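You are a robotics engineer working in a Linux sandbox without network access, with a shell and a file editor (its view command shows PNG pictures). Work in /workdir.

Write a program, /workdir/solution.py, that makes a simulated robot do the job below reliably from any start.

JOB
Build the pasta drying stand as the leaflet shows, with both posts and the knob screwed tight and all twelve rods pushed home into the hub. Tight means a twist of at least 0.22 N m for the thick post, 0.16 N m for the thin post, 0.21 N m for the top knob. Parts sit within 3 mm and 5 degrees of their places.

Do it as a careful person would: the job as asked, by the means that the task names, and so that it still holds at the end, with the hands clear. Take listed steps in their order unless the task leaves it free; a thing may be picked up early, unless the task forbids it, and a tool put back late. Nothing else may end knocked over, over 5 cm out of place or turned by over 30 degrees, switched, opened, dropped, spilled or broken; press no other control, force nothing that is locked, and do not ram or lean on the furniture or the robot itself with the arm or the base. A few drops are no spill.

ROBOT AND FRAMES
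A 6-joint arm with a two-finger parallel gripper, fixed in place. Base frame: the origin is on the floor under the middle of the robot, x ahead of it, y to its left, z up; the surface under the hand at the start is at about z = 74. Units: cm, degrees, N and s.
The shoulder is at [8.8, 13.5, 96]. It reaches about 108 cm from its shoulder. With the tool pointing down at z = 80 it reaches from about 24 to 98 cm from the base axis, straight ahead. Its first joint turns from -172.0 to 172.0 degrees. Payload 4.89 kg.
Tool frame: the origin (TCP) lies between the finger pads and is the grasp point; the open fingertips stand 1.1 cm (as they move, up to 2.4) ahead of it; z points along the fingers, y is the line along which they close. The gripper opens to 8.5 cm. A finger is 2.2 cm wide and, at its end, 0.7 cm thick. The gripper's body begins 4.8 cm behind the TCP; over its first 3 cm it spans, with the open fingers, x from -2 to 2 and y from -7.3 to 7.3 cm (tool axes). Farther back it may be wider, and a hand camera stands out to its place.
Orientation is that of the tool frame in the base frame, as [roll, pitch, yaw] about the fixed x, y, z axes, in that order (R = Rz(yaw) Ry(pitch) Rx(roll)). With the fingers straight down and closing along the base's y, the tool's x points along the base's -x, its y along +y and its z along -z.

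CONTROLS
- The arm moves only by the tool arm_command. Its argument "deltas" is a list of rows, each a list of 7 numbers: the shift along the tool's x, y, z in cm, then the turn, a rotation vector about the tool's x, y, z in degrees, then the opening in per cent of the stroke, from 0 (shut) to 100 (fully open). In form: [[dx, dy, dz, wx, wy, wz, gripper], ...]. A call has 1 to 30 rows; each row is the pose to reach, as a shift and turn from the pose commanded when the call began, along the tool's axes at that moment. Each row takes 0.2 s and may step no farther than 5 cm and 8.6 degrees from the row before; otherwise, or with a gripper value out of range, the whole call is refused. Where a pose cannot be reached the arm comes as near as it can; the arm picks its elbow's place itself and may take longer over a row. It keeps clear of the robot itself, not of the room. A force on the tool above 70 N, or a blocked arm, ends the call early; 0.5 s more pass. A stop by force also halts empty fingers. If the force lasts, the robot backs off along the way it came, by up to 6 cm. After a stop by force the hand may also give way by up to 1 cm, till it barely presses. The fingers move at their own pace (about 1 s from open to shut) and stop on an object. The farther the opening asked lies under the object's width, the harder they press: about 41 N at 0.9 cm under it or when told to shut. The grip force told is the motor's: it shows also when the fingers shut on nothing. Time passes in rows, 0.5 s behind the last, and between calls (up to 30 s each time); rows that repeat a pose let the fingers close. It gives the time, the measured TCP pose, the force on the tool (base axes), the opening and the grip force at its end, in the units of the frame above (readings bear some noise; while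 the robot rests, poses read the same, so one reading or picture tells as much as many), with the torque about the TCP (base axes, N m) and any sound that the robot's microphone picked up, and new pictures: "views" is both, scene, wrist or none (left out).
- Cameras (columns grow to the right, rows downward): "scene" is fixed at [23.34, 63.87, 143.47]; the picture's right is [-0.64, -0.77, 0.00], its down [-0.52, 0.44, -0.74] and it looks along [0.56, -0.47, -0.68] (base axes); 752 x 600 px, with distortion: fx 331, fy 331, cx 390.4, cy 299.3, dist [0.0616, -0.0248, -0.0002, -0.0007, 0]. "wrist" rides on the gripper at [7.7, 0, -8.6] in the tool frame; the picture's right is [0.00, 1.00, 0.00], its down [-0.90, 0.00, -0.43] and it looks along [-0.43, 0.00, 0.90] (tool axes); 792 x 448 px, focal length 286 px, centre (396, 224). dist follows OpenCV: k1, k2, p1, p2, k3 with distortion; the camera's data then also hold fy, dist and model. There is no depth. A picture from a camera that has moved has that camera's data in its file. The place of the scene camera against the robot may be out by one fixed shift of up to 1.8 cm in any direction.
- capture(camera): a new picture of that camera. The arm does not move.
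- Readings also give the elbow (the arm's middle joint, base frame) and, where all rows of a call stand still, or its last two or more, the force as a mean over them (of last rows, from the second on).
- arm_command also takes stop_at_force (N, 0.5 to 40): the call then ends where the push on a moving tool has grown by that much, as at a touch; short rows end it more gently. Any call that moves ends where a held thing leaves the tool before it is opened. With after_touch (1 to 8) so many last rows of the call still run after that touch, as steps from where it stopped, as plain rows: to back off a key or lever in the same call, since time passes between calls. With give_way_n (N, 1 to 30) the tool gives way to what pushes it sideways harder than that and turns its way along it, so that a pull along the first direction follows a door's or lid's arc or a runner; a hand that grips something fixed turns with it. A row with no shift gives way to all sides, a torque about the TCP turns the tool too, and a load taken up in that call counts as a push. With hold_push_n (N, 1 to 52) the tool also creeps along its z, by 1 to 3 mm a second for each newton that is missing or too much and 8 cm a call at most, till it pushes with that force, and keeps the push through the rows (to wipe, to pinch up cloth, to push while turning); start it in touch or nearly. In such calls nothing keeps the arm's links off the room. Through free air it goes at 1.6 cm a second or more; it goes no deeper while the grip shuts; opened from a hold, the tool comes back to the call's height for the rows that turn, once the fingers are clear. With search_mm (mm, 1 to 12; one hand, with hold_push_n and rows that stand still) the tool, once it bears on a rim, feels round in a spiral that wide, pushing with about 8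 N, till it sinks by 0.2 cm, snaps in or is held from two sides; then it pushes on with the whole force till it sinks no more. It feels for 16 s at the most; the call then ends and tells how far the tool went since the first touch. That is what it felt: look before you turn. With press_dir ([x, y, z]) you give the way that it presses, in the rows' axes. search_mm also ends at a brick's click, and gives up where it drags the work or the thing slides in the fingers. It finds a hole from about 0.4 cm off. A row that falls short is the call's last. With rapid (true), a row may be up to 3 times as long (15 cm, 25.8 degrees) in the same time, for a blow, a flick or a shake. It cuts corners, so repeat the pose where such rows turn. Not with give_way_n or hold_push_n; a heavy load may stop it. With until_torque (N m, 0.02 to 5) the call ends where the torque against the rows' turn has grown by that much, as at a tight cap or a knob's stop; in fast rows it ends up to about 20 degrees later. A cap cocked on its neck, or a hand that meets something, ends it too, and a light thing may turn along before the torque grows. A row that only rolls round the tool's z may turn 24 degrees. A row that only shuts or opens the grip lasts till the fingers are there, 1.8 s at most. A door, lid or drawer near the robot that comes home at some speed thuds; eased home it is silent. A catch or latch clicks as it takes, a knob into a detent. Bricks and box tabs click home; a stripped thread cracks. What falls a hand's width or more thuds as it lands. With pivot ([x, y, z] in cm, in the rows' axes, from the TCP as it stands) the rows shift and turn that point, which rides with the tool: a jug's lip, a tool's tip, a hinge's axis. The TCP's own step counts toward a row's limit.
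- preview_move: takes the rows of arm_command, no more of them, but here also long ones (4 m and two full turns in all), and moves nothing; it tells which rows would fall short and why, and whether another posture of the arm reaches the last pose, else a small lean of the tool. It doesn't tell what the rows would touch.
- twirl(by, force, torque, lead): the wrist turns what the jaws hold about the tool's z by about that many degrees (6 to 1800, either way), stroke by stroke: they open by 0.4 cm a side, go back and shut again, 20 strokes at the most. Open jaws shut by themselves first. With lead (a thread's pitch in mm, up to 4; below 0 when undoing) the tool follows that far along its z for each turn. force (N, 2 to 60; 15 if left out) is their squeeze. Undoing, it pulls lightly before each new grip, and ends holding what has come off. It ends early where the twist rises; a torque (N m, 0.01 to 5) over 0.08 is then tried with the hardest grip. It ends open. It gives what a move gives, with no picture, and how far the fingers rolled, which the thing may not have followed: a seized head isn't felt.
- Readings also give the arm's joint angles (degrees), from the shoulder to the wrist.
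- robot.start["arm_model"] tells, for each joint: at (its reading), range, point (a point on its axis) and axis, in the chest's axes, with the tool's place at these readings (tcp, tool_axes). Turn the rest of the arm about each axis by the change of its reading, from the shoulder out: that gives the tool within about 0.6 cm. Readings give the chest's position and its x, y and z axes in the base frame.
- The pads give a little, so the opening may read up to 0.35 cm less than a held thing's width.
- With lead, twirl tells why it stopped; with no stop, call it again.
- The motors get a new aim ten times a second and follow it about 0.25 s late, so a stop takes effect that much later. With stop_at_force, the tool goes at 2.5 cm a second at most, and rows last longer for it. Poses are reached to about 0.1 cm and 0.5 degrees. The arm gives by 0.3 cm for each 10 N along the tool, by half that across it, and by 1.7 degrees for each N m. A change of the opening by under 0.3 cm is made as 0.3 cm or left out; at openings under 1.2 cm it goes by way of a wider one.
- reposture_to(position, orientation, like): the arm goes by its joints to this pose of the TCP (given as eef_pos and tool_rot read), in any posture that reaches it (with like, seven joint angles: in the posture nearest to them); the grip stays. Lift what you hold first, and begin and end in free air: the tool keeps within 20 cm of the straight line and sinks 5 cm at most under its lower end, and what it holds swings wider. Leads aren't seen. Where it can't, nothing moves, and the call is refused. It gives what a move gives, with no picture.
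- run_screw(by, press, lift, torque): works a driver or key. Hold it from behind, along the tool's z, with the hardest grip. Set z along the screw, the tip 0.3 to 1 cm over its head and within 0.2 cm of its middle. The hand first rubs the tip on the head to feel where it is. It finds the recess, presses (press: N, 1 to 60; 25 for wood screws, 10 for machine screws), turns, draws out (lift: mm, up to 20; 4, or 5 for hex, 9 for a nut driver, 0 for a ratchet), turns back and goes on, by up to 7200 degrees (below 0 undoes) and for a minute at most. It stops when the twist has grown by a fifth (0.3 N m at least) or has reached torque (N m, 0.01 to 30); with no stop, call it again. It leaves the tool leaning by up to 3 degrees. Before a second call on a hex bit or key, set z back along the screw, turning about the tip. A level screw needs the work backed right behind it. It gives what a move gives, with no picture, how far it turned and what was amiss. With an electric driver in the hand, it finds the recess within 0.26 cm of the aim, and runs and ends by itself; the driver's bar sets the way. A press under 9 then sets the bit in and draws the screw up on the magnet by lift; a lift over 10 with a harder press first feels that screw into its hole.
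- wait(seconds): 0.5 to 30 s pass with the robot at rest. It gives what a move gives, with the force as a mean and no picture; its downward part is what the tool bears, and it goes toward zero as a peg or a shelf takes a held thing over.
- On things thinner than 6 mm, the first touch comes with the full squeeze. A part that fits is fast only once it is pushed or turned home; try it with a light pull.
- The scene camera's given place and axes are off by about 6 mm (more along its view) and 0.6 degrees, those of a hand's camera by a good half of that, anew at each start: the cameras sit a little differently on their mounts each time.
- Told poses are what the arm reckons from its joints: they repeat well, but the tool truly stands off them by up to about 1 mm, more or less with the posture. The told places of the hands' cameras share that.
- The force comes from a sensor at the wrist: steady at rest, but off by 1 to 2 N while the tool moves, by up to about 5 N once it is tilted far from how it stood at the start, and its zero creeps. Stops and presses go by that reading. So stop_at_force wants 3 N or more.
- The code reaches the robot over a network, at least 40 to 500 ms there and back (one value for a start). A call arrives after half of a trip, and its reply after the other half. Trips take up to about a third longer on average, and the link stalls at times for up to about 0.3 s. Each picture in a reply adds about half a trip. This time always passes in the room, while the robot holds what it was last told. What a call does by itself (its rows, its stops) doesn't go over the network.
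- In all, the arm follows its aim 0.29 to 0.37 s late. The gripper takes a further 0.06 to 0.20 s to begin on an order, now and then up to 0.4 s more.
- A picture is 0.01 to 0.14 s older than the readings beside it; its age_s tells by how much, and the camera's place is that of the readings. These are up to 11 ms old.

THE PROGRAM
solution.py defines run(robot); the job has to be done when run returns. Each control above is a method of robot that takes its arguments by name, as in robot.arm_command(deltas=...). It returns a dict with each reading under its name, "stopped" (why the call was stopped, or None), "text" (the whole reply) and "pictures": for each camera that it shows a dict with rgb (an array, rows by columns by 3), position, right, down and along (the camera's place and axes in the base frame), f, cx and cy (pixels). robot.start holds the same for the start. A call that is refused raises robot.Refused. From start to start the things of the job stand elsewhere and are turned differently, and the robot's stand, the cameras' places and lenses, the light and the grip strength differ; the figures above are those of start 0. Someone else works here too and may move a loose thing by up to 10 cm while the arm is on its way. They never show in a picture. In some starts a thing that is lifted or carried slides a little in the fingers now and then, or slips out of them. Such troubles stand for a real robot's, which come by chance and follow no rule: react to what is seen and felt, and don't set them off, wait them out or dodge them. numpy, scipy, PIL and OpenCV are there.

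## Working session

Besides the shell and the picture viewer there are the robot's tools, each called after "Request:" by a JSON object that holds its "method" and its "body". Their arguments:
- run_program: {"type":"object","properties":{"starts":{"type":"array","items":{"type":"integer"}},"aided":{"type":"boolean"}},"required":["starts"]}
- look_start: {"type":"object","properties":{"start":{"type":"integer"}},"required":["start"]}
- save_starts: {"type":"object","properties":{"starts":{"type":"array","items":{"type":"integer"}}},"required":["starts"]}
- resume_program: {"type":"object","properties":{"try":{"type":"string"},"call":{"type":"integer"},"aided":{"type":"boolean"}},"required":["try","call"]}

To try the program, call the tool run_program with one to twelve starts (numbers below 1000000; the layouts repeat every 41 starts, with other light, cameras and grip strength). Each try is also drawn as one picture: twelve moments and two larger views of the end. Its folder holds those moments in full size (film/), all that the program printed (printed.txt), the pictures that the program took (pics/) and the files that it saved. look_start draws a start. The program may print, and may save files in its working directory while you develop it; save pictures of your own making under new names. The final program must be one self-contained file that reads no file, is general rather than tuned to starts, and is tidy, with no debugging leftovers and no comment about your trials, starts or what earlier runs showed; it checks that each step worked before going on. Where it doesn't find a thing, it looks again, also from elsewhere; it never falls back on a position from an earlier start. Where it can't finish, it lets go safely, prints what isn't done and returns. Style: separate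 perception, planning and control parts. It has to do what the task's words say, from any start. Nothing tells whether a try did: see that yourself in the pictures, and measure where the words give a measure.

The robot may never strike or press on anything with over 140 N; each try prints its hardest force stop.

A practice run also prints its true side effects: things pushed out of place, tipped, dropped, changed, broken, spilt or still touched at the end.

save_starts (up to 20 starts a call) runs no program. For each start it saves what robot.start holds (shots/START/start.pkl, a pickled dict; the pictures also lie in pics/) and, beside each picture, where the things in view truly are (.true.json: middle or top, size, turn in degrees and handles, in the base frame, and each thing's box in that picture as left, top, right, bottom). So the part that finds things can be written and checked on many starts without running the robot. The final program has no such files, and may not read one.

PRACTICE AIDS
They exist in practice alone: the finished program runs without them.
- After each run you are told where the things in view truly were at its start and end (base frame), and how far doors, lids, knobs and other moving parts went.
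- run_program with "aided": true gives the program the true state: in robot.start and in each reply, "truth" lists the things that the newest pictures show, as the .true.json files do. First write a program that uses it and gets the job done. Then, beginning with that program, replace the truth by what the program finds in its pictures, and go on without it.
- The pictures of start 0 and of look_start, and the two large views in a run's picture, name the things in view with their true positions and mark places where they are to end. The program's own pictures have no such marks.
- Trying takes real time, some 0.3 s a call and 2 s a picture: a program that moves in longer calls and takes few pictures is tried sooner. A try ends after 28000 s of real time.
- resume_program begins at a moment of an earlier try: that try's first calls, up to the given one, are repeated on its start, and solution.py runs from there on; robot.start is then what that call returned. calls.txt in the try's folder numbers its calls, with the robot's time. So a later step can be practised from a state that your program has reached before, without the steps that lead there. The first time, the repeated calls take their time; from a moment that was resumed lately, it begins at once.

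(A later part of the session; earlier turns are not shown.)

```bash
cd /workdir; cat build.sh; wc -l src/*.py; cat src/00_head.py src/10_parts.py
```

```text
#!/bin/bash
cd /workdir; cat src/[0-9]*.py > solution.py
if [ "$1" != final ]; then cat dev/hook.py >> solution.py; echo "_STOP='$1'" >> solution.py; fi
python3 -m py_compile solution.py
  146 src/00_head.py
  147 src/10_parts.py
  483 src/20_perception.py
  365 src/30_planning.py
  133 src/40_control.py
  705 src/50_job.py
 1979 total
"""Builds the pasta drying stand with one arm and its wrist camera.

Sections: geometry, parts, perception, planning, control, job.
Units are cm, degrees, N and N m; places are in the robot's base frame.
"""
from copy import copy
from dataclasses import dataclass, replace
from functools import partial
from itertools import product

import cv2
import numpy as np
from scipy.ndimage import gaussian_filter1d, map_coordinates
from scipy.spatial import KDTree
from scipy.spatial.transform import Rotation

# =============================================================================
# Geometry
# =============================================================================

X, Y, Z = np.eye(3)
norm = np.linalg.norm


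def unit(v):
    return v / np.maximum(norm(v, axis=-1, keepdims=True), 1e-9)


def dot(a, b):
    return np.sum(a * b, axis=-1)


def flat(v):
    """The horizontal part of a vector."""
    return v * [1, 1, 0]


def heading(degrees):
    """Horizontal unit vectors at the given azimuths."""
    a = np.radians(degrees)
    return np.stack([np.cos(a), np.sin(a), np.zeros_like(a)], axis=-1)


def azimuth(v):
    return np.degrees(np.arctan2(v[..., 1], v[..., 0]))


def wrap(degrees):
    return (degrees + 180) % 360 - 180


def angle(a, b):
    return np.degrees(np.arccos(np.clip(dot(unit(a), unit(b)), -1, 1)))


def turn(vector):
    """Rotation matrix of a rotation vector in degrees."""
    return Rotation.from_rotvec(np.asarray(vector, float), degrees=True).as_matrix()


def turn_vector(matrix):
    return Rotation.from_matrix(matrix).as_rotvec(degrees=True)


def swing(a, b):
    """The smallest rotation that takes direction a to direction b."""
    return turn(unit(np.cross(a, b)) * angle(a, b))


def across(axis):
    """Two unit vectors at right angles to an axis and to each other."""
    u = unit(np.cross(axis, np.where(abs(axis[..., 2:]) < 0.9, Z, X)))
    return u, np.cross(axis, u)


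@dataclass(frozen=True, eq=False)
class Pose:
    p: np.ndarray
    R: np.ndarray

    def __matmul__(self, other):
        return Pose(self.world(other.p), self.R @ other.R)

    def world(self, points):
        return points @ self.R.T + self.p

    def local(self, points):
        return (points - self.p) @ self.R

    def inverse(self):
        return Pose(-self.p @ self.R, self.R.T)

    def shifted(self, by):
        return Pose(self.p + by, self.R)


def small_motion(x):
    """The pose of a shift and a rotation vector."""
    return Pose(x[:3], turn(x[3:]))


def pointing_down(yaw, lean=0.0):
    """Tool orientation whose -x heads along yaw, the fingers leaning that way by lean."""
    return turn(Z * yaw) @ turn(-Y * lean) @ np.diag([-1.0, 1.0, -1.0])


@dataclass(frozen=True, eq=False)
class Solid:
    """A box, or a cylinder about its own z, given by its middle and half sizes."""
    pose: Pose
    half: np.ndarray
    round: bool = False

    def coordinates(self, points):
        """The x, y and z of points in the solid's frame, along the first axis."""
        return np.tensordot(self.pose.R, points - self.pose.p, (0, -1))

    def distance(self, points):
        x, y, z = abs(self.coordinates(points))
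        spans = (np.sqrt(x * x + y * y), z) if self.round else (x, y, z)
        q = np.array([span - half for span, half in zip(spans, self.half[-len(spans):])])
        return np.sqrt(np.sum(np.maximum(q, 0) ** 2, axis=0)) + np.minimum(q.max(axis=0), 0)

    def hides(self, eye, points):
        """Whether the line of sight from the eye to each of a list of points passes through the solid."""
        start, half = self.coordinates(eye)[:, None], self.half[:, None] - 0.04
        way = self.coordinates(points) - start + 1e-9
        middle, span = -start / way, abs(half / way)
        enter, leave = (middle - span).max(axis=0), (middle + span).min(axis=0)
        if self.round:
            a, b = way[0] ** 2 + way[1] ** 2, way[0] * start[0] + way[1] * start[1]
            root = np.sqrt(np.maximum(b * b - a * (start[0] ** 2 + start[1] ** 2 - half[0] ** 2), 0))
            enter, leave = np.maximum(enter, (-b - root) / a), np.minimum(leave, (root - b) / a)
        return np.maximum(enter, 0) < np.minimum(leave, 1)


def box(frame, x, y, z):
    """A box spanning the given ranges in a frame."""
    spans = np.array([x, y, z], float)
    return Solid(Pose(frame.world(spans.mean(axis=1)), frame.R), abs(np.diff(spans)[:, 0]) / 2)


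def upright(place, yaw=0.0):
    return Pose(np.asarray(place, float), turn(Z * yaw))


# =============================================================================
# Parts
# =============================================================================

TABLE = 74.0
TABLE_SIZE = (72.0, 130.0)
STUD_RADIUS = 0.4
PITCH = 0.125
RODS = 12


@dataclass(frozen=True, eq=False)
class Part:
    """A turned part. Heights count from its bottom face along its axis."""
    name: str
    colour: str
    lumps: tuple          # convex profiles of (height, radius), the main body first
    seat: float = 0.0     # where the next part rests on it
    stud: float = 0.0     # where its stud ends
    hole: tuple = ()      # (height, radius) of a bore seen from above
    twist: float = 0.0    # the torque at which it counts as tight
    thread: float = 0.0   # how far it sinks as it is screwed down
    count: int = 1

    @property
    def length(self):
        return self.lumps[0][-1][0]

    @property
    def radius(self):
        return max(r for _, r in self.lumps[0])


FOOT = Part("marble foot", "white", (((0, 9.5), (2.0, 9.5), (2.2, 9.3)),), seat=2.2, stud=4.4)
DISH = Part("flour dish", "blue", (((0, 6.95), (2.4, 7.47)),), seat=0.4, hole=(0.4, 0.46))
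THICK = Part("thick post", "walnut", (((0, 1.8), (9.0, 1.8)),), seat=9.0, stud=10.8, twist=0.22, thread=0.5)
THIN = Part("thin post", "wood", (((0, 1.4), (8.5, 1.4)),), seat=8.5, stud=14.7, twist=0.16, thread=0.5)
HUB = Part("rod hub", "wood", (((0, 4.93), (2.4, 4.93)), ((2.4, 2.0), (3.6, 2.0))),
           seat=3.6, hole=(3.6, 0.45))
COLLAR = Part("brass collar", "brass", (((0, 1.4), (1.0, 1.4)),), seat=1.0)
KNOB = Part("top knob", "red", (((0, 1.57), (2.4, 1.63), (2.75, 1.53), (3.05, 1.22), (3.3, 0.7), (3.4, 0.1)),),
            twist=0.21, thread=0.75)
ROD = Part("drying rod", "beige", (((0, 0.5), (15.0, 0.5)),), count=RODS)
STACK = (FOOT, DISH, THICK, THIN, HUB, COLLAR, KNOB)

DISH_SLOPE = 12.5        # of its wall, from upright
ROD_FACET = 22.5         # a rod that is rolled by other than whole facets settles askew in its hole
REST_HEIGHT = 2.1        # a rod's axis over the table while it lies in its rest
HOLE_HEIGHT = 1.2        # the hub's side holes over its bottom face
HOLE_BOTTOM = 2.6        # their inner ends from the hub's axis
HOLE_RADIUS = 0.57
HOLE_DEPTH = HUB.radius - HOLE_BOTTOM
PADS = Pose(Z * 1.3, np.eye(3))     # where the pads bear on a part, in the tool frame
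LEAFLET_WIDTH, LEAFLET_SLANT, LEAFLET_LEAN, LEAFLET_DEPTH = 42.0, 30.6, 30.0, 19.3


def level(part):
    """The height of a part's bottom face in the finished stand."""
    return TABLE + sum(p.seat for p in STACK[:STACK.index(part)])


def stud_end(part):
    """The height of the stud's end over which a part goes."""
    return max(level(below) + below.stud for below in STACK[:STACK.index(part)])


@dataclass(frozen=True, eq=False)
class Thing:
    """A part at a place: the middle of its bottom face and the direction of its axis."""
    part: Part
    base: np.ndarray
    axis: np.ndarray

    @staticmethod
    def about(part, centre, axis):
        return Thing(part, centre - axis * part.length / 2, axis)

    @property
    def centre(self):
        return self.at(self.part.length / 2)

    @property
    def frame(self):
        return Pose(self.base, np.column_stack([*across(self.axis), self.axis]))

    @property
    def lying(self):
        return abs(self.axis[2]) < 0.6

    def at(self, height):
        return self.base + self.axis * height

    def moved(self, pose):
        return Thing(self.part, pose.world(self.base), pose.R @ self.axis)

    def slid(self, by):
        return replace(self, base=self.at(by))

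    def reversed(self):
        return Thing.about(self.part, self.centre, -self.axis)

    def apart(self, other):
        """The greater of the distances between the two things' ends."""
        return max(norm(self.at(h) - other.at(h)) for h in (0, self.part.length))

    def shell(self):
        """Points spread over the surface."""
        circle = heading(np.arange(0, 360, 15 if self.part.radius > 3 else 60))
        return np.vstack([s.pose.world(circle * s.half[0] + Z * h) for s in self.solids()
                          for h in np.linspace(-s.half[2], s.half[2], int(s.half[2]) + 2)])

    def solids(self):
        spans = [(lump[0][0], lump[-1][0], max(r for _, r in lump)) for lump in self.part.lumps]
        if self.part.stud:
            spans.append((self.part.length, self.part.stud, STUD_RADIUS))
        R = self.frame.R
        return [Solid(Pose(self.at((low + high) / 2), R), np.array([r, r, (high - low) / 2]), True)
                for low, high, r in spans]


def solids_of(things):
    return [solid for thing in things for solid in thing.solids()]


def fingertip(opening):
    """How far the fingertips stand ahead of the TCP."""
    return 2.4 - 1.3 * (opening / 8.5) ** 2.5


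def finger_boxes(opening):
    """Spans (x, y, z) in the tool frame of the pads, the fingers' backs and their links."""
    y, tip = opening / 2, fingertip(opening)
    side = [((-1.12, 1.12), (y, y + 0.75), (tip - 3.9, tip)),
            ((-1.12, 1.12), (y + 0.6, y + 1.5), (tip - 5.0, tip - 1.9)),
            ((-1.6, 1.6), (y + 0.1, min(y + 4.7, 7.3)), (tip - 8.5, tip - 4.6))]
    return side + [(x, (-far, -near), z) for x, (near, far), z in side]


def leaflet_solids(frame):
    """The sheet and its back leg; the frame lies on the sheet's lower edge, x pointing back."""
    width = (-LEAFLET_WIDTH / 2, LEAFLET_WIDTH / 2)
    sheet = frame @ Pose(np.zeros(3), turn(Y * LEAFLET_LEAN))
    ridge = frame.local(sheet.world(Z * LEAFLET_SLANT))
    return [box(sheet, (0, 3), width, (0, LEAFLET_SLANT - 0.5)),
            box(frame, (ridge[0] - 0.5, LEAFLET_DEPTH), width, (0, ridge[2]))]
```

```bash
cd /workdir; cat src/30_planning.py
```

```text
# =============================================================================
# Planning
# =============================================================================

BASE_AXIS, SHOULDER_HEIGHT = np.array([6.0, 0.0, 0.0]), 96.0
UPPER_ARM, FOREARM, WRIST_OFFSET, WRIST_LINK, HAND = 42.5, 39.2, 13.4, 10.0, 24.2
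ROLL_LIMIT = 171.0
MARGIN = 2.0             # the robot passes things at this distance where it can
STANDOFF = 9.0           # the hand looks at a part from this far behind its grasp
LET_GO = 4.0             # it draws back this far from a part that it has set in place
LIFT = Z * 3.0           # a part leaves the table, and comes back to it, by this step
HOVER = 1.2              # a held part waits this far before its stud or hole


def wrist_axes(places, pointing):
    """The wrist's centre, the normal of the arm's plane and the direction of the last wrist link."""
    centre = places - HAND * pointing
    reach = np.maximum(norm(flat(centre - BASE_AXIS), axis=-1), WRIST_OFFSET)
    left = heading(azimuth(centre - BASE_AXIS) - np.degrees(np.arcsin(WRIST_OFFSET / reach)) + 90)
    return centre, left, unit(np.cross(pointing, left))


def roll_of(places, turns):
    """The angle of the arm's last joint."""
    link, front = wrist_axes(places, turns[..., 2])[2], -turns[..., 0]
    return np.degrees(np.arctan2(dot(np.cross(link, front), turns[..., 2]), dot(link, front)))


def rolled(places, pointing, roll):
    """Tool orientations with the fingers pointing a given way and the last joint at a given angle."""
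    link, a = wrist_axes(places, pointing)[2], np.radians(roll)[..., None]
    x = -link * np.cos(a) - np.cross(pointing, link) * np.sin(a)
    return np.stack([x, np.cross(pointing, x), pointing], axis=-1)


def arm_spheres(places, turns):
    """Spheres that cover the arm's links at tool poses, their radii, and which poses are in reach."""
    pointing = turns[..., 2]
    centre, left, link = wrist_axes(places, pointing)
    shoulder = BASE_AXIS + Z * SHOULDER_HEIGHT
    wrist = centre - WRIST_LINK * link - WRIST_OFFSET * left
    span = norm(wrist - shoulder, axis=-1, keepdims=True)
    way = (wrist - shoulder) / span
    foot = (span ** 2 + UPPER_ARM ** 2 - FOREARM ** 2) / (2 * span)
    elbow = shoulder + way * foot + np.cross(way, left) * np.sqrt(np.maximum(UPPER_ARM ** 2 - foot ** 2, 0))
    reached = ((span[:, 0] < UPPER_ARM + FOREARM - 0.45) & (span[:, 0] > 22) & (abs(dot(pointing, left)) < 0.85)
               & (abs(roll_of(places, turns)) <= ROLL_LIMIT))
    links = [((shoulder + elbow) / 2 + 13.5 * left, elbow + 13.5 * left, 4, 6.5),
             (elbow + 8 * left, elbow, 2, 6.8), (elbow, wrist, 9, 5.0),
             (wrist - 1.5 * left, centre - WRIST_LINK * link, 4, 5.2),
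             (centre - (WRIST_LINK + 2) * link, centre, 4, 5.0),
             (centre - 2 * pointing, places - 9.5 * pointing, 6, 4.7)]
    spheres = np.stack([a + (b - a) * t for a, b, n, _ in links for t in np.linspace(0, 1, n)], axis=1)
    return spheres, np.concatenate([np.full(n, r) for _, _, n, r in links]), reached


def hand_spheres(opening):
    """Spheres in the tool frame that cover the fingers and the camera, and their radii."""
    points, radii = [np.array([8.2, 0, -9.7]), np.array([4.5, 0, -11.5])], [3.9, 3.0]
    for spans in finger_boxes(opening):
        ticks = [np.linspace(low, high, int((high - low) / 1.6) + 2) for low, high in spans]
        corners = list(product(*ticks))
        points += corners
        radii += [0.0 if spans[0][1] < 1.5 else 0.6] * len(corners)
    return np.array(points), np.array(radii)


def clearance(places, turns, opening, solids, load=None):
    """The least gap between the robot, with what it holds, and the solids; -9 where out of reach."""
    spheres, radii, reached = arm_spheres(places, turns)
    points, sizes = hand_spheres(opening)
    if load is not None:
        shell = load.shell()
        points, sizes = np.vstack([points, shell]), np.append(sizes, np.zeros(len(shell)))
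    gaps = np.full(len(places), 9.0)
    hand = places[:, None] + points @ np.swapaxes(turns, 1, 2)
    for centres, margins in ((spheres, radii), (hand, sizes)):
        middle = centres.mean(axis=1)
        extent = norm(centres - middle[:, None], axis=-1).max(axis=1) + margins.max() + 3
        for solid in solids:
            near = reached & (solid.distance(middle) < extent)
            if near.any():
                gaps[near] = np.minimum(gaps[near], (solid.distance(centres[near]) - margins).min(axis=1))
        gaps[(centres[..., 2] - margins).min(axis=1) < TABLE + 0.05] = -1
    return np.where(reached, gaps, -9.0)


def unpack(poses):
    return np.array([pose.p for pose in poses]), np.array([pose.R for pose in poses])


def between(start, goal, step, degrees=7.5):
    """Poses along a straight line, start left out, on which the last joint keeps within its range."""
    first, last = roll_of(*unpack([start, goal]))
    count = int(np.ceil(max(norm(goal.p - start.p) / step, 1)))
    while True:
        t = np.linspace(0, 1, count + 1)
        places = start.p + (goal.p - start.p) * t[:, None]
        pointing = unit(start.R[:, 2] + (goal.R[:, 2] - start.R[:, 2]) * t[:, None])
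        turns = rolled(places, pointing, first + (last - first) * t)
        widest = norm(turn_vector(np.swapaxes(turns[:-1], 1, 2) @ turns[1:]), axis=1).max()
        if widest <= degrees or count > 200:
            return [Pose(*pose) for pose in zip(places[1:], turns[1:])]
        count = max(count + 1, int(count * widest / degrees))


def carried(pose, shift, lean=0.0, roll=0.0):
    """A tool pose after a shift, with the last joint and the fingers' direction changed only as told."""
    place, joint = pose.p + shift, np.clip(roll_of(pose.p, pose.R) + roll, -ROLL_LIMIT + 0.1, ROLL_LIMIT - 0.1)
    return Pose(place, rolled(place, unit(pose.R[:, 2] + lean), joint))


def detour(start, goal, free):
    """The corners of the shortest way with one plain step away from each end; or None."""
    def vias(end):
        shifts = [Z * rise for rise in (4, 8, 13, 19, 25, 32, 39)] + [-end.R[:, 2] * 8]
        shifts += [Z * rise + heading(azimuth(end.p - BASE_AXIS) + side) * far for rise, far, side
                   in product((3, 12, 22, 32), (8, 16), (180, 120, -120, 60, -60, 0))]
        return [(0.0, end)] + [(norm(shift) + 0.5 * norm(flat(shift)), carried(end, shift)) for shift in shifts]

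    pairs = sorted(product(vias(start), vias(goal)), key=lambda ab: ab[0][0] + ab[1][0] + norm(ab[0][1].p - ab[1][1].p))
    known, tries = {start: True, goal: True}, 0
    for (_, a), (_, b) in pairs:
        for via, leg in ((a, (start, a)), (b, (b, goal))):
            if via not in known:
                known[via] = free(*leg)
        if known[a] and known[b]:
            if free(a, b):
                return [via for via in (a, b) if via not in (start, goal)] + [goal]
            tries += 1
            if tries > 200:
                break
    return None


def ramble(start, goal, free):
    """The corners of a way found by random steps from both ends; or None."""
    random, trees = np.random.default_rng(0), ([[start]], [[goal]])
    for i in range(1500):
        own, other = trees[i % 2], trees[1 - i % 2]
        branch, size = own[random.integers(len(own))], random.uniform(0.3, 1.5)
        step = carried(branch[-1], size * random.normal([0, 0, 2], 6), size * random.normal(0, 0.15, 3),
                       size * random.normal(0, 20))
        if step.R[2, 2] > -0.5 or not free(branch[-1], step):
            continue
        own.append(branch + [step])
        link = min(other, key=lambda b: norm(b[-1].p - step.p))
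        if free(step, link[-1]):
            way, corners = (own[-1] + link[::-1])[::1 if i % 2 == 0 else -1], []
            while len(way) > 1:
                way = way[max(k for k in range(1, len(way)) if k == 1 or free(way[0], way[k])):]
                corners.append(way[0])
            return corners
    return None


def route(start, goal, opening, solids, load=None):
    """The corners of a short, low way clear of the solids, the goal last; or None.

    The way keeps a margin; near an end that is tight itself, it need only be no tighter.
    """
    ends = clearance(*unpack([start, goal]), opening, solids, load)
    if ends[1] < -2:
        return None

    def free(a, b, near):
        places, turns = unpack(between(a, b, 1.0, 5))
        away = norm(places[:, None] - [start.p, goal.p], axis=-1)
        need = np.maximum(ends, -0.3) - 0.15 + 0.2 * np.maximum(away - near, 0)
        gaps = clearance(places, turns, opening, solids, load)
        return np.all((gaps >= np.minimum(need.min(axis=1), MARGIN)) | (away[:, 0] < 1.1) & (ends[0] < -2))

    for search, near in ((detour, 0), (detour, 8), (ramble, 8)):
        corners = search(start, goal, partial(free, near=near))
        if corners:
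            return corners
    return None


def way_out(pose, opening, solids):
    """The nearest pose in a straight line at which the open fingers are clear of a part between them; or None."""
    x, z = pose.R[:, 0], pose.R[:, 2]
    for shift in (-5 * z, -8 * z, 5.5 * x, -5.5 * x):
        gaps = clearance(*unpack([pose, *between(pose, pose.shifted(shift), 0.5)]), opening, solids)
        if gaps.min() > max(gaps[0] - 0.2, -1) and gaps[-1] > 1.2:
            return pose.shifted(shift)
    return None


@dataclass(frozen=True, eq=False)
class Grasp:
    thing: Thing
    pose: Pose
    held: Thing          # the part in the tool frame
    opening: float       # on the way in
    width: float         # when shut on the part
    cost: float

    def carried_to(self, thing):
        """The same grasp on the part at a slightly different place."""
        R = swing(self.thing.axis, thing.axis)
        pose = Pose(thing.centre + R @ (self.pose.p - self.thing.centre), R @ self.pose.R)
        return replace(self, thing=thing, pose=pose)


def backed_off(pose, by):
    return pose.shifted(-pose.R[:, 2] * by)


def rim_pinch(yaw, flip, lean, height):
    """A tool pose, in the dish's frame, with the fingertips to both sides of its wall."""
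    out, a = heading(yaw), np.radians(lean)
    z, x = -Z * np.cos(a) - out * np.sin(a), flip * np.cross(Z, out)
    return Pose(out * (6.75 + 0.22 * height) + Z * height - z * fingertip(0), np.column_stack([x, np.cross(z, x), z]))


def rim_grasps(dish):
    """Pinches of the dish's wall. A hand that leans more than the wall does tips the dish up as it shuts."""
    for yaw, flip, lean in product(range(0, 360, 15), (1, -1), DISH_SLOPE + np.arange(0, 43, 7)):
        height = max(0.8, 0.15 + 1.85 * np.sin(np.radians(lean)))
        held = Thing(DISH, np.zeros(3), Z).moved(rim_pinch(yaw, flip, DISH_SLOPE, height).inverse())
        yield Grasp(dish, dish.frame @ rim_pinch(yaw, flip, lean, height), held, 2.2, 0.47, lean - DISH_SLOPE)


def top_grasps(thing):
    """Grasps from above of a standing part, the hub by its boss."""
    height, width = {THICK: (6.0, 3.6), THIN: (7.8, 2.8), HUB: (0, 3.8),
                     COLLAR: (0, 2.75), KNOB: (0.9, 3.25)}[thing.part]
    floor = HUB.length if thing.part is HUB else 0
    for yaw, lean in product(range(0, 360, 15), range(-50, 51, 10)):
        R = pointing_down(yaw, lean)
        tip = Z * max(height, floor + 0.15 + 1.12 * abs(R[2, 0])) + heading(yaw) * np.clip(lean / 60, -0.65, 0.65)
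        pose = thing.frame @ Pose(tip - R[:, 2] * fingertip(width), R)
        yield Grasp(thing, pose, thing.moved(pose.inverse()), width + 1.7, width, max(0.2 * lean, -0.4 * lean))


def side_grasp(thing, height, front, lean, bank, cost):
    """A grasp across a lying part; the tool's -x heads along front times its axis."""
    width = 2 * thing.part.radius
    R = turn(thing.axis * bank) @ pointing_down(azimuth(front * thing.axis), lean)
    spot = thing.at(height)
    room = (spot[2] - TABLE - 0.15 - 1.12 * abs(R[2, 0]) - (width / 2 + 1.3) * abs(R[2, 1])) / -R[2, 2]
    past = min(1.0, room)
    pose = Pose(spot - R[:, 2] * (fingertip(width) - past), R)
    opening = width + (1.2 if thing.part is ROD else 1.8)
    return Grasp(thing, pose, thing.moved(pose.inverse()), opening, width, cost + 15 * (1 - past))


def grasps(thing):
    part = thing.part
    if part is DISH:
        return list(rim_grasps(thing))
    if not thing.lying:
        return list(top_grasps(thing))
    if part is ROD:
        return [side_grasp(rod, height, front, lean, bank,
                           2 * abs(height - 6.3) + 8 * (front > 0) + 0.3 * abs(lean) + 0.4 * abs(bank))
                for rod, height, front, lean, bank in product(
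                    (thing, thing.reversed()), (6.3, 5.2, 8.5), (-1, 1), (0, 12, -12, 22, -22, 32), (0, 15, -15))]
    return [side_grasp(thing, share * part.length, front, lean, bank,
                       (lean / 12) ** 2 + 0.5 * max(lean, 0) + 25 * (0.72 - share) + 0.4 * abs(bank))
            for share, front, lean, bank in product(
                (0.72, 0.5, 0.3), (1, -1), (-50, -45, -38, -30, -22, -11, 0, 11, 22, 30, 38), (0, 20, -20))]


def strain(poses, gaps):
    """A cost for tool poses that are tight or near the last joint's limits."""
    return 12 * np.maximum(1.2 - gaps, 0) ** 2 + (abs(roll_of(*unpack(poses))) / 110) ** 3


def least_gap(poses, shifts, opening, solids):
    """The clearance of each pose, the least over some shifts of it."""
    places, turns = unpack(poses)
    return np.min([clearance(places + shift(turns), turns, opening, solids) for shift in shifts], axis=0)


def lead_of(target):
    """The shift from a part's place in the stand to where it waits just clear of its stud or hole."""
    return target.axis * (HOVER + (HOLE_DEPTH if target.part is ROD else stud_end(target.part) - level(target.part)))


def plan_placing(grasp, held, target, lead, solids):
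    """The cost and the tool pose of the best way to set a part, given in the tool frame, at a target; or None."""
    hand = held.frame.inverse()
    first = azimuth(Z @ target.frame.R) - azimuth(hand.R @ (Z @ grasp.pose.R)) if target.lying else 0
    spins = np.arange(0, 360, ROD_FACET if target.lying else 10)
    poses = [target.frame @ upright(np.zeros(3), first + spin) @ hand for spin in spins]
    poses = [pose for pose in poses if angle(pose.R[:, 2], -Z) < 70]
    if not poses:
        return None
    places, turns = unpack(poses)
    gaps = least_gap(poses, (lambda R: 0, lambda R: lead, lambda R: -LET_GO * R[..., 2]), grasp.opening, solids)
    rolling = abs(roll_of(places, turns) - roll_of(grasp.pose.p, grasp.pose.R))
    costs = strain(poses, gaps) + rolling / 90 + (angle(turns[..., 2], -Z) / 12) ** 2
    costs[gaps < 0.05] = np.inf
    return (costs.min(), poses[costs.argmin()]) if np.isfinite(costs.min()) else None


def plan_transfer(thing, target, lead, solids, pick_solids=None):
    """The best grasp of a thing with which it can be set at a target, with the cost of it all; or None."""
    options = grasps(thing)
    poses = [grasp.pose for grasp in options]
    gaps = least_gap(poses, [lambda R, by=by: -by * R[..., 2] for by in (0, 4, STANDOFF)],
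                     options[0].opening, pick_solids or solids)
    costs = np.array([grasp.cost for grasp in options]) + strain(poses, gaps)
    best, least, tried = None, np.inf, 0
    for i in np.argsort(costs):
        if costs[i] > least or tried > 25:
            break
        placing = gaps[i] >= 0.1 and plan_placing(options[i], options[i].held, target, lead, solids)
        tried += bool(placing)
        if placing and costs[i] + placing[0] < least:
            least = costs[i] + placing[0]
            best = replace(options[i], cost=least)
    return best


def roomy_spots(area, table, solids, most=5):
    """Places on the table, well apart, that are within easy reach and far from all things."""
    edge = (np.array(TABLE_SIZE) / 2 - abs(table.local(area)[:, :2])).min(axis=1)
    room = np.min([solid.distance(area + Z * 2) for solid in solids] + [edge], axis=0)
    merit, spots = np.minimum(room, 15) - 0.4 * np.maximum(abs(norm(flat(area - BASE_AXIS), axis=1) - 60) - 12, 0), []
    merit[room < 8] = -np.inf
    while len(spots) < most and np.isfinite(merit.max()):
        spots.append(area[merit.argmax()])
        merit[norm(area - spots[-1], axis=1) < 10] = -np.inf
    return spots


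def laid_at(thing, spots):
    """The ways that a thing can rest at the spots without being tipped."""
    height = Z * (thing.part.radius if thing.lying else thing.part.length / 2)
    ways = heading(np.arange(0, 360, 60)) if thing.lying else [Z]
    return [Thing.about(thing.part, spot + height, way) for spot, way in product(spots, ways)]


def plan_shift(thing, target, spots, solids, later_solids, limit):
    """A place to which a thing can be moved now and from which it can be taken to its target later; or None.

    Neither move may cost more than the limit.
    """
    best, least = None, np.inf
    for place in laid_at(thing, spots):
        onward = plan_transfer(place, target, lead_of(target), later_solids)
        there = onward and onward.cost < min(least, limit) and plan_transfer(thing, place, LIFT, solids)
        if there and there.cost < limit and onward.cost + 0.3 * there.cost < least:
            best, least = place, onward.cost + 0.3 * there.cost
    return best


def viewpoints(target, distance, leans, solids, opening, load=None):
    """Free tool poses that have a target near the middle of the picture, the least twisted first."""
    poses = []
    for lean, side in product(leans, (0, 40, -40, 80, -80, 120, -120, 155, -155)):
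        R = pointing_down(azimuth(target - BASE_AXIS) + side, lean)
        poses.append(Pose(target - R @ [7.7 - 0.3 * distance, 0, 0.95 * distance - 8.6], R))
    gaps = clearance(*unpack(poses), opening, solids, load)
    return [pose for pose, gap in zip(poses, gaps) if gap > 2]


def overview(bearing, radius):
    """A tool pose high over the table."""
    return Pose(BASE_AXIS + heading(bearing) * radius + Z * (TABLE + 42), pointing_down(bearing, 5 * (radius > 70)))
```

```bash
cd /workdir; cat src/40_control.py
```

```text
# =============================================================================
# Control
# =============================================================================

STROKE = 8.5
GIVE = 0.012             # cm that the arm gives sideways for each newton


class Mishap(Exception):
    """A step did not go as planned; it may be tried again."""


class Arm:
    """Moves the tool through poses in the base frame and keeps the newest readings."""

    def __init__(self, robot, camera):
        self.robot, self.camera = robot, camera
        self.reply = robot.start
        self.aim = self.pose       # the commanded pose, from which rows count
        self.opening = STROKE

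    @property
    def pose(self):
        turns = Rotation.from_euler("xyz", self.reply["tool_rot"], degrees=True).as_matrix()
        return Pose(np.array(self.reply["eef_pos"], float), turns)

    @property
    def width(self):
        return self.reply["grip_width"]

    @property
    def squeeze(self):
        return self.reply["grasp_force"]

    @property
    def roll(self):
        return self.reply["joint angles"][-1]

    @property
    def force(self):
        return np.array(self.reply["force"], float)

    @property
    def twist(self):
        return self.reply["torque"][2]

    def send(self, rows, **options):
        """Runs rows of shift and turn at the present opening. Tells whether they ran to their end."""
        deltas = [[*map(float, row), 100 * min(self.opening, STROKE) / STROKE] for row in rows]
        self.reply = self.robot.arm_command(deltas=deltas, views="none", **options)
        self.aim = self.aim @ small_motion(np.array(rows[-1], float))
        if self.reply["stopped"] or norm(self.aim.p - self.pose.p) > 0.7:
            self.aim = self.pose
        return not self.reply["stopped"]

    def follow(self, poses, **options):
        for i in range(0, len(poses), 30):
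            steps = [self.aim.inverse() @ pose for pose in poses[i:i + 30]]
            if not self.send([[*step.p, *turn_vector(step.R)] for step in steps], **options):
                return False
        return True

    def travel(self, corners, step=4.5):
        """Goes through free air by straight legs, and keeps the reckoned aim from drifting."""
        poses = []
        for start, goal in zip([self.aim, *corners], corners):
            poses += between(start, goal, step) + [goal]
        if not self.follow(poses):
            raise Mishap(f"a move was stopped: {self.reply['stopped']}")
        miss = self.aim.inverse() @ self.pose
        self.aim = self.aim @ small_motion(0.35 * np.append(miss.p, turn_vector(miss.R)))

    def feel(self, legs, force, **options):
        """Creeps through (pose, cm a row) legs. Tells whether a touch ended the move."""
        poses, start = [], self.aim
        for goal, step in legs:
            poses += between(start, goal, step, 2)
            start = goal
        return not self.follow(poses, stop_at_force=force, **options)

    def ease(self, direction, distance, step, force):
        """Creeps along a direction, giving way to what pushes from the side."""
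        self.feel([(self.aim.shifted(direction * distance), step)], force, give_way_n=1)
        self.aim = self.pose

    def bear(self, direction, unloaded, force):
        """Goes on in tiny steps, for a few millimetres at most. Tells whether it came to push with the force."""
        for _ in range(8):
            if (unloaded - self.force) @ direction > force:
                return True
            self.follow([self.aim.shifted(direction * 0.05)] * 3)
        return False

    def search(self, direction, push):
        """Feels round for a hole while pressing along a direction."""
        way = [float(c) for c in direction @ self.aim.R]
        self.send(np.zeros((3, 6)), hold_push_n=push, search_mm=5, press_dir=way)
        self.aim = self.pose

    def give_way(self, unloaded):
        """Follows the side push of a gripped thing that stands fast, till it has all but gone."""
        for _ in range(4):
            push = flat(self.force - unloaded)
            if norm(push) < 2:
                break
            self.follow([self.aim.shifted(GIVE * push)] * 2)

    def grip(self, opening):
        self.opening = max(opening, 0.0)
        self.send(np.zeros((2, 6)))

    def look(self):
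        picture = self.robot.capture(camera="wrist")["pictures"]["wrist"]
        return View(picture, self.pose, self.width, self.camera)

    def roll_to(self, roll, place):
        """Rolls the empty hand about its own axis and centres it on a place."""
        by = roll - self.roll
        turns = np.linspace(0, by, int(abs(by) / 23.5) + 2)
        if not self.send([[*self.aim.local(place), 0, 0, a] for a in turns]):
            raise Mishap(f"the hand could not turn back: {self.reply['stopped']}")

    def spin(self, degrees, torque):
        """Turns a held screw in. Tells whether it began to resist."""
        turns = np.linspace(0, degrees, int(degrees / 23) + 2)
        return not self.send([[0, 0, PITCH * a / 360, 0, 0, a] for a in turns], until_torque=torque)

    def wrench(self, degrees):
        """Turns a held screw on slowly and gives the torque with which it resists."""
        self.send([[0, 0, 0, 0, 0, a] for a in np.arange(2, degrees + 1, 2)])
        return self.twist
```

```bash
cd /workdir; sed -n 1,360p src/50_job.py
```

```text
# =============================================================================
# Job
# =============================================================================

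ATTEMPTS = 6
ROD_NUDGES = ((0, 0), (0, 0.15), (0, -0.15), (0.2, 0), (-0.2, 0))     # sideways and up


class Stuck(Exception):
    """The job cannot be finished."""


class Scene:
    """What is known of the table and the things on it."""

    def __init__(self):
        self.fixed = [Solid(upright(BASE_AXIS + Z * 50), np.array([13, 13, 50]), True)]
        self.rests = []
        self.table = None
        self.loose = []
        self.foot = None
        self.built = [FOOT]
        self.tight = set()
        self.phase = None      # the azimuth of the hub's first hole
        self.filled = set()

    def set_table(self, table):
        self.table = table
        deep, wide = np.array(TABLE_SIZE) / 2
        self.fixed.append(box(table, (deep, deep + 50), (-wide - 100, wide + 100), (-TABLE, 150)))

    def add(self, thing):
        self.loose.append(thing)
        if thing.part is ROD and abs(thing.centre[2] - TABLE - REST_HEIGHT) < 0.15:
            cradle = upright(thing.centre, azimuth(thing.axis))
            self.rests.append(box(cradle, (-5.6, 5.6), (-2.7, 2.7), (-REST_HEIGHT, 0.1)))

    def forget(self, thing):
        self.loose = [other for other in self.loose if other is not thing]

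    def take_off(self, part):
        self.built.remove(part)
        self.tight.discard(part)

    def all(self, part):
        return [thing for thing in self.loose if thing.part is part]

    def mounted(self, part):
        return Thing(part, flat(self.foot) + Z * level(part), Z)

    def rod_in(self, hole):
        out = heading(self.phase + hole * 360 / RODS)
        return Thing(ROD, self.mounted(HUB).at(HOLE_HEIGHT) + out * HOLE_BOTTOM, out)

    def stand(self):
        if self.foot is None:
            return []
        stack = [self.mounted(part).slid(0 if part in self.tight else part.thread) for part in self.built]
        return stack + [self.rod_in(hole) for hole in self.filled]

    def above(self, part):
        """The solids of the stand that come after a part."""
        return solids_of(self.stand()[STACK.index(part) + 1:])

    def solids(self, but=None, rests=True):
        things = [thing for thing in self.loose if thing is not but] + self.stand()
        return self.fixed + self.rests * rests + solids_of(things)

    def solids_for(self, part):
        """The solids, the part's own left out, as they will stand when its turn comes."""
        count = STACK.index(part)
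        things = [thing for thing in self.loose if thing.part not in STACK[:count + 1]]
        return self.fixed + self.rests + solids_of(things + [self.mounted(below) for below in STACK[:count]])

    def screens(self, part):
        """The things that can hide a part."""
        return self.fixed + self.above(DISH) + solids_of(t for t in self.loose if t.part not in (part, ROD))

    def area(self, near=None, reach=80.0, rests=True):
        """Points on the table top, all over it or near a place, with or without those under the rod rests."""
        points = grid(self.table.p if near is None else near, reach, 0.5)
        points = points[np.all(abs(self.table.local(points)[:, :2]) < np.array(TABLE_SIZE) / 2 + 1, axis=1)]
        for rest in [] if rests else self.rests:
            points = points[rest.distance(points) > 0.1]
        return points

    def roomy_spots(self, but):
        return roomy_spots(self.area()[::7], self.table, self.solids(but))

    def missing(self):
        """What is left to do, in words."""
        steps = [f"{part.name} not on" for part in STACK if part not in self.built]
        steps += [f"{part.name} not tight" for part in self.built if part.twist and part not in self.tight]
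        return steps + [f"{RODS - len(self.filled)} rods not home"] * (len(self.filled) < RODS)


@dataclass
class Load:
    """A part in the hand, in the tool frame, as it was taken up and as it is now."""
    grasp: Grasp
    taken: Thing
    seemed: Thing        # how the camera alone placed it then
    agreement: float     # how well the picture bore it out then
    now: Thing


class Builder:
    def __init__(self, robot):
        self.camera = Camera()
        self.arm = Arm(robot, self.camera)
        self.scene = Scene()
        self.load = None
        self.hole = None     # the hole that is being filled

    def target(self, part):
        return self.scene.rod_in(self.hole) if part is ROD else self.scene.mounted(part)

    # ---- getting about ------------------------------------------------------

    def go(self, goal, opening=None):
        """Takes the hand, and what it holds, to a pose by a free way. The fingers narrow first and widen last."""
        arm, scene = self.arm, self.scene
        held = self.load and self.load.now
        top = [box(scene.table, (-100, 100), (-100, 100), (-10, 0))] if scene.table else []
        corners = route(arm.aim, goal, arm.width, scene.solids() + top, held)
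        if corners is None:
            raise Mishap("there is no free way")
        arm.opening = min(arm.opening, opening or STROKE)
        arm.travel(corners, 3.5 if held else 4.5)
        if norm(arm.pose.p - goal.p) > 1.5:
            raise Mishap("the arm fell short")
        if opening and opening > arm.opening:
            arm.grip(opening)

    def draw_back(self):
        """Takes the open fingers straight off whatever is between them."""
        out = way_out(self.arm.aim, self.arm.width, self.scene.solids())
        if out:
            self.arm.travel([out], 2)

    def past_load(self, view):
        """The same picture, but known to be partly hidden by the held part."""
        view = copy(view)
        view.hand = view.hand + (self.load.now.moved(view.tool).solids() if self.load else [])
        return view

    def look_from(self, poses, most):
        """Pictures from some of the poses, skipping those that can't be reached."""
        views = []
        for pose in poses:
            try:
                self.go(pose, None if self.load else STROKE)
            except Mishap:
                if self.load:
                    self.check_grip()
                continue
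            views.append(self.past_load(self.arm.look()))
            if len(views) == most:
                break
        return views

    def look_over(self, place, sides, radius):
        """Pictures from high up, at some angles to either side of a place's bearing."""
        return self.look_from([overview(azimuth(place - BASE_AXIS) + side, radius) for side in sides], len(sides))

    def look_at(self, target, distance, most, leans=(0, 15, 30), apart=70):
        """Pictures of a place from different sides."""
        poses = []
        for pose in viewpoints(target, distance, leans, self.scene.solids(), STROKE, self.load and self.load.now):
            if all(angle(flat(pose.R[:, 0]), flat(other.R[:, 0])) > apart for other in poses):
                poses.append(pose)
        return self.look_from(poses, most)

    def look_closely(self, target, distance, most, **options):
        views = self.look_at(target, distance, most, **options) or self.look_at(target, distance + 12, most)
        if not views:
            raise Mishap("no viewpoint can be reached")
        return views

    # ---- finding things -----------------------------------------------------

    def survey(self):
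        """Finds the table, the leaflet, the foot and the loose parts."""
        arm, scene = self.arm, self.scene
        start = arm.aim.p
        arm.travel([Pose(flat(start) + Z * max(start[2], TABLE + 40), arm.aim.R)])
        views = self.look_over(start, (0,), 55)
        self.camera.tint = views[0].table[1:]
        views += self.look_over(start, (25, -30), 55)
        middle = find_table(views, start).p
        views += self.look_over(middle, (-32, -5, 25), 44)
        scene.set_table(find_table(views, middle))
        views += self.look_over(scene.table.p, (-37, -14, 11, 33), 78)
        leaflet = find_leaflet(views, scene.area()[::4])
        if leaflet is None:
            views += self.look_over(scene.table.p, (40, 20, 0, -20, -40), 42)
            leaflet = find_leaflet(views, scene.area()[::2])
        if leaflet is None:
            raise Stuck("the leaflet was not found")
        scene.fixed += leaflet_solids(leaflet)
        views += self.locate_foot(views)
        for part in (ROD, *STACK[1:]):
            for thing in find_parts(views, part, scene.area(rests=False), scene.screens(part), part.count):
                scene.add(thing)
        for part in (*STACK[1:], ROD):
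            while len(scene.all(part)) < part.count:
                self.seek(part)

    def locate_foot(self, views):
        """Measures the foot, and the camera's mount by it, from close by. Gives those pictures."""
        scene = self.scene
        for _ in range(3):
            for foot in candidates(views, FOOT, scene.area()[::3], FOOT.length / 2, False, scene.fixed, 2):
                close = self.look_closely(foot.at(FOOT.length), 30, 3)
                for some in (close, close + views):
                    foot, = calibrate(self.camera, some, [foot], scene.fixed)
                if fit(close, foot, ON_TABLE, scene.fixed, reach=0.4)[1] > 0.5:
                    scene.foot = foot.base
                    return close
                self.camera.error = np.zeros(6)
            views = self.look_over(scene.table.p, (35, 10, -15, -40), 62)
        raise Stuck("the marble foot was not found")

    def seek(self, part, near=None):
        """Looks for a part that isn't where it was, first near a place, then all over the table."""
        scene = self.scene
        rounds = [(lambda: self.look_at(flat(near) + Z * TABLE, 38, 3), near, 25)] * (near is not None)
        rounds += [(lambda: self.look_over(scene.table.p, (50, 20, -10, -40), 50), None, 80),
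                   (lambda: self.look_over(scene.table.p, (-37, -14, 11, 33), 78), None, 80),
                   (lambda: self.look_at(scene.foot, 32, 4, leans=(35, 20)), scene.foot, 30)]
        views, known = [], scene.all(part)
        for look, middle, reach in rounds:
            views += look()
            for fallen in (False, True) if views else ():
                area = scene.area(middle, reach, rests=fallen or part is ROD)
                for thing in find_parts(views, part, area, scene.screens(part), len(known) + 1, fallen):
                    if all(other.solids()[0].distance(thing.centre) > 0.4 for other in known):
                        scene.add(thing)
                        return thing
        raise Stuck(f"the {part.name} was not found")

    def stand_in_place(self, view):
        """Whether a picture agrees with where the stand is taken to be."""
        scene = self.scene
        base = scene.mounted(DISH if DISH in scene.built else FOOT)
        screens = scene.fixed + scene.above(base.part)
        if len(find_edges(view, base, 0.1, screens).points) < 25:
            return True
        seen, support = fit([view], base, ON_TABLE, screens)
        return support > 0.35 and seen.apart(base) < 0.6

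    def locate_stand(self):
        """Finds the stand again, in case it was moved."""
        scene = self.scene
        base = scene.mounted(DISH if DISH in scene.built else FOOT)
        views = self.look_closely(base.centre, 42, 3)
        seen, support = fit(views, base, ON_TABLE, scene.fixed + scene.above(base.part))
        if support < 0.4 or seen.apart(base) > 0.6:
            guesses = candidates(views, base.part, scene.area(base.base, 15), base.centre[2] - TABLE, False, most=3)
            seen, support = max((fit(views, guess, ON_TABLE) for guess in guesses or [base]), key=lambda f: f[1])
        if support < 0.4:
            raise Mishap("the stand is out of sight")
        if seen.apart(base) > 0.3:
            scene.foot = flat(seen.base) + Z * TABLE

    def measure_holes(self):
        scene = self.scene
        views = self.look_closely(scene.mounted(HUB).centre, 22, 2, leans=(30, 40), apart=30)
        hub, support = fit(views, scene.mounted(HUB), ON_TABLE, scene.above(HUB), reach=0.5)
        scene.phase = hole_phase(views, hub, scene.above(HUB))
        if scene.phase is None or support < 0.4:
            self.locate_stand()
            raise Mishap("the hub's holes cannot be made out")
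        scene.foot = flat(hub.base) + Z * TABLE

    def inspect(self, place):
        """Looks for a part at its place in the stand. Gives it as it is seen, or None."""
        views = self.look_closely(place.centre, 18 + 1.5 * place.part.radius, 2, leans=(25, 35, 10), apart=30)
        seen, support = fit_mounted(views, place, self.scene.screens(ROD) if place.part is ROD else ())
        return seen if support > 0.45 else None

    def resight(self, thing, view):
        """Measures a loose thing anew. Gives None, and forgets it, if it has gone."""
        scene = self.scene
        seen, support = fit_loose(view, thing, scene.screens(thing.part))
        scene.forget(thing)
        if support < 0.55:
            return None
        if seen.lying and seen.part.stud:
            seen = right_way_round([view], seen)
        scene.loose.append(seen)
        return seen

    # ---- taking and holding -------------------------------------------------

    def plan(self, thing, place=None):
        """A grasp with which a thing can be set into the stand or, if one is given, at a place on the table."""
        scene, target = self.scene, place or self.target(thing.part)
        return plan_transfer(thing, target, LIFT if place else lead_of(target), scene.solids(thing),
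                             scene.solids(thing, rests=thing.part is not ROD))

    def take(self, thing, place=None):
        """Grips a thing in such a way that it can be set at its place."""
        arm, scene, part = self.arm, self.scene, thing.part
        for _ in range(ATTEMPTS):
            grasp = self.plan(thing, place)
            if grasp is None:
                raise Mishap(f"the {part.name} is out of reach")
            self.go(backed_off(grasp.pose, STANDOFF), grasp.opening)
            seen = self.resight(thing, arm.look())
            if seen and seen.apart(thing) < 0.8:
                break
            thing = seen or self.seek(part, thing.centre)
        else:
            raise Mishap(f"the {part.name} does not stay put")
        grasp = grasp.carried_to(seen if seen.axis @ grasp.thing.axis > 0 else seen.reversed())
        arm.travel([backed_off(grasp.pose, STANDOFF - 2)])
        arm.feel([(backed_off(grasp.pose, 1), 0.5), (grasp.pose, 0.25)], 5)
        there, support = fit_loose(arm.look(), grasp.thing, scene.screens(part))
        scene.forget(seen)
        if norm(arm.pose.p - grasp.pose.p) > 0.4 or support < 0.4 or there.apart(grasp.thing) > 0.6:
            arm.travel([backed_off(grasp.pose, STANDOFF)])
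            self.seek(part, thing.centre)
            raise Mishap(f"the {part.name} is not between the fingers")
        arm.grip(0)
        view = arm.look()
        if part is DISH:
            taken = seemed = fit_held(view, grasp.held)
        else:
            taken = fit([view], there, ON_TABLE, scene.screens(part), reach=0.4)[0].moved(view.tool.inverse())
            seemed = fit_held(view, taken)
        self.load = Load(grasp, taken, seemed, held_agreement(view, taken), taken)
        self.check_grip()

    def pick(self, thing, place=None):
        self.take(thing, place)
        self.arm.travel([self.arm.aim.shifted(LIFT)], 1.5)

    def holds(self):
        return -0.45 < self.arm.width - self.load.grasp.width < 0.4 and self.arm.width > 0.2

    def check_grip(self):
        if not self.holds():
            raise Mishap(f"the {self.load.now.part.name} is not in the hand")

    def check_load(self, view):
        """Measures how the held part has slid in the fingers. Gives how far since the last look."""
        load, last = self.load, self.load.now
        self.check_grip()
        if held_agreement(view, last) > load.agreement - 0.15:
            return 0.0
        seems = refit_held(view, load.seemed)
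        if seems is None:
            raise Mishap(f"the {last.part.name} cannot be made out in the hand")
        load.now = Thing(seems.part, load.taken.base + seems.base - load.seemed.base,
                         unit(load.taken.axis + seems.axis - load.seemed.axis))
        return load.now.apart(last)

    def bringing(self, target):
        """The tool pose, turned as little as may be, that has the held part at a target."""
```

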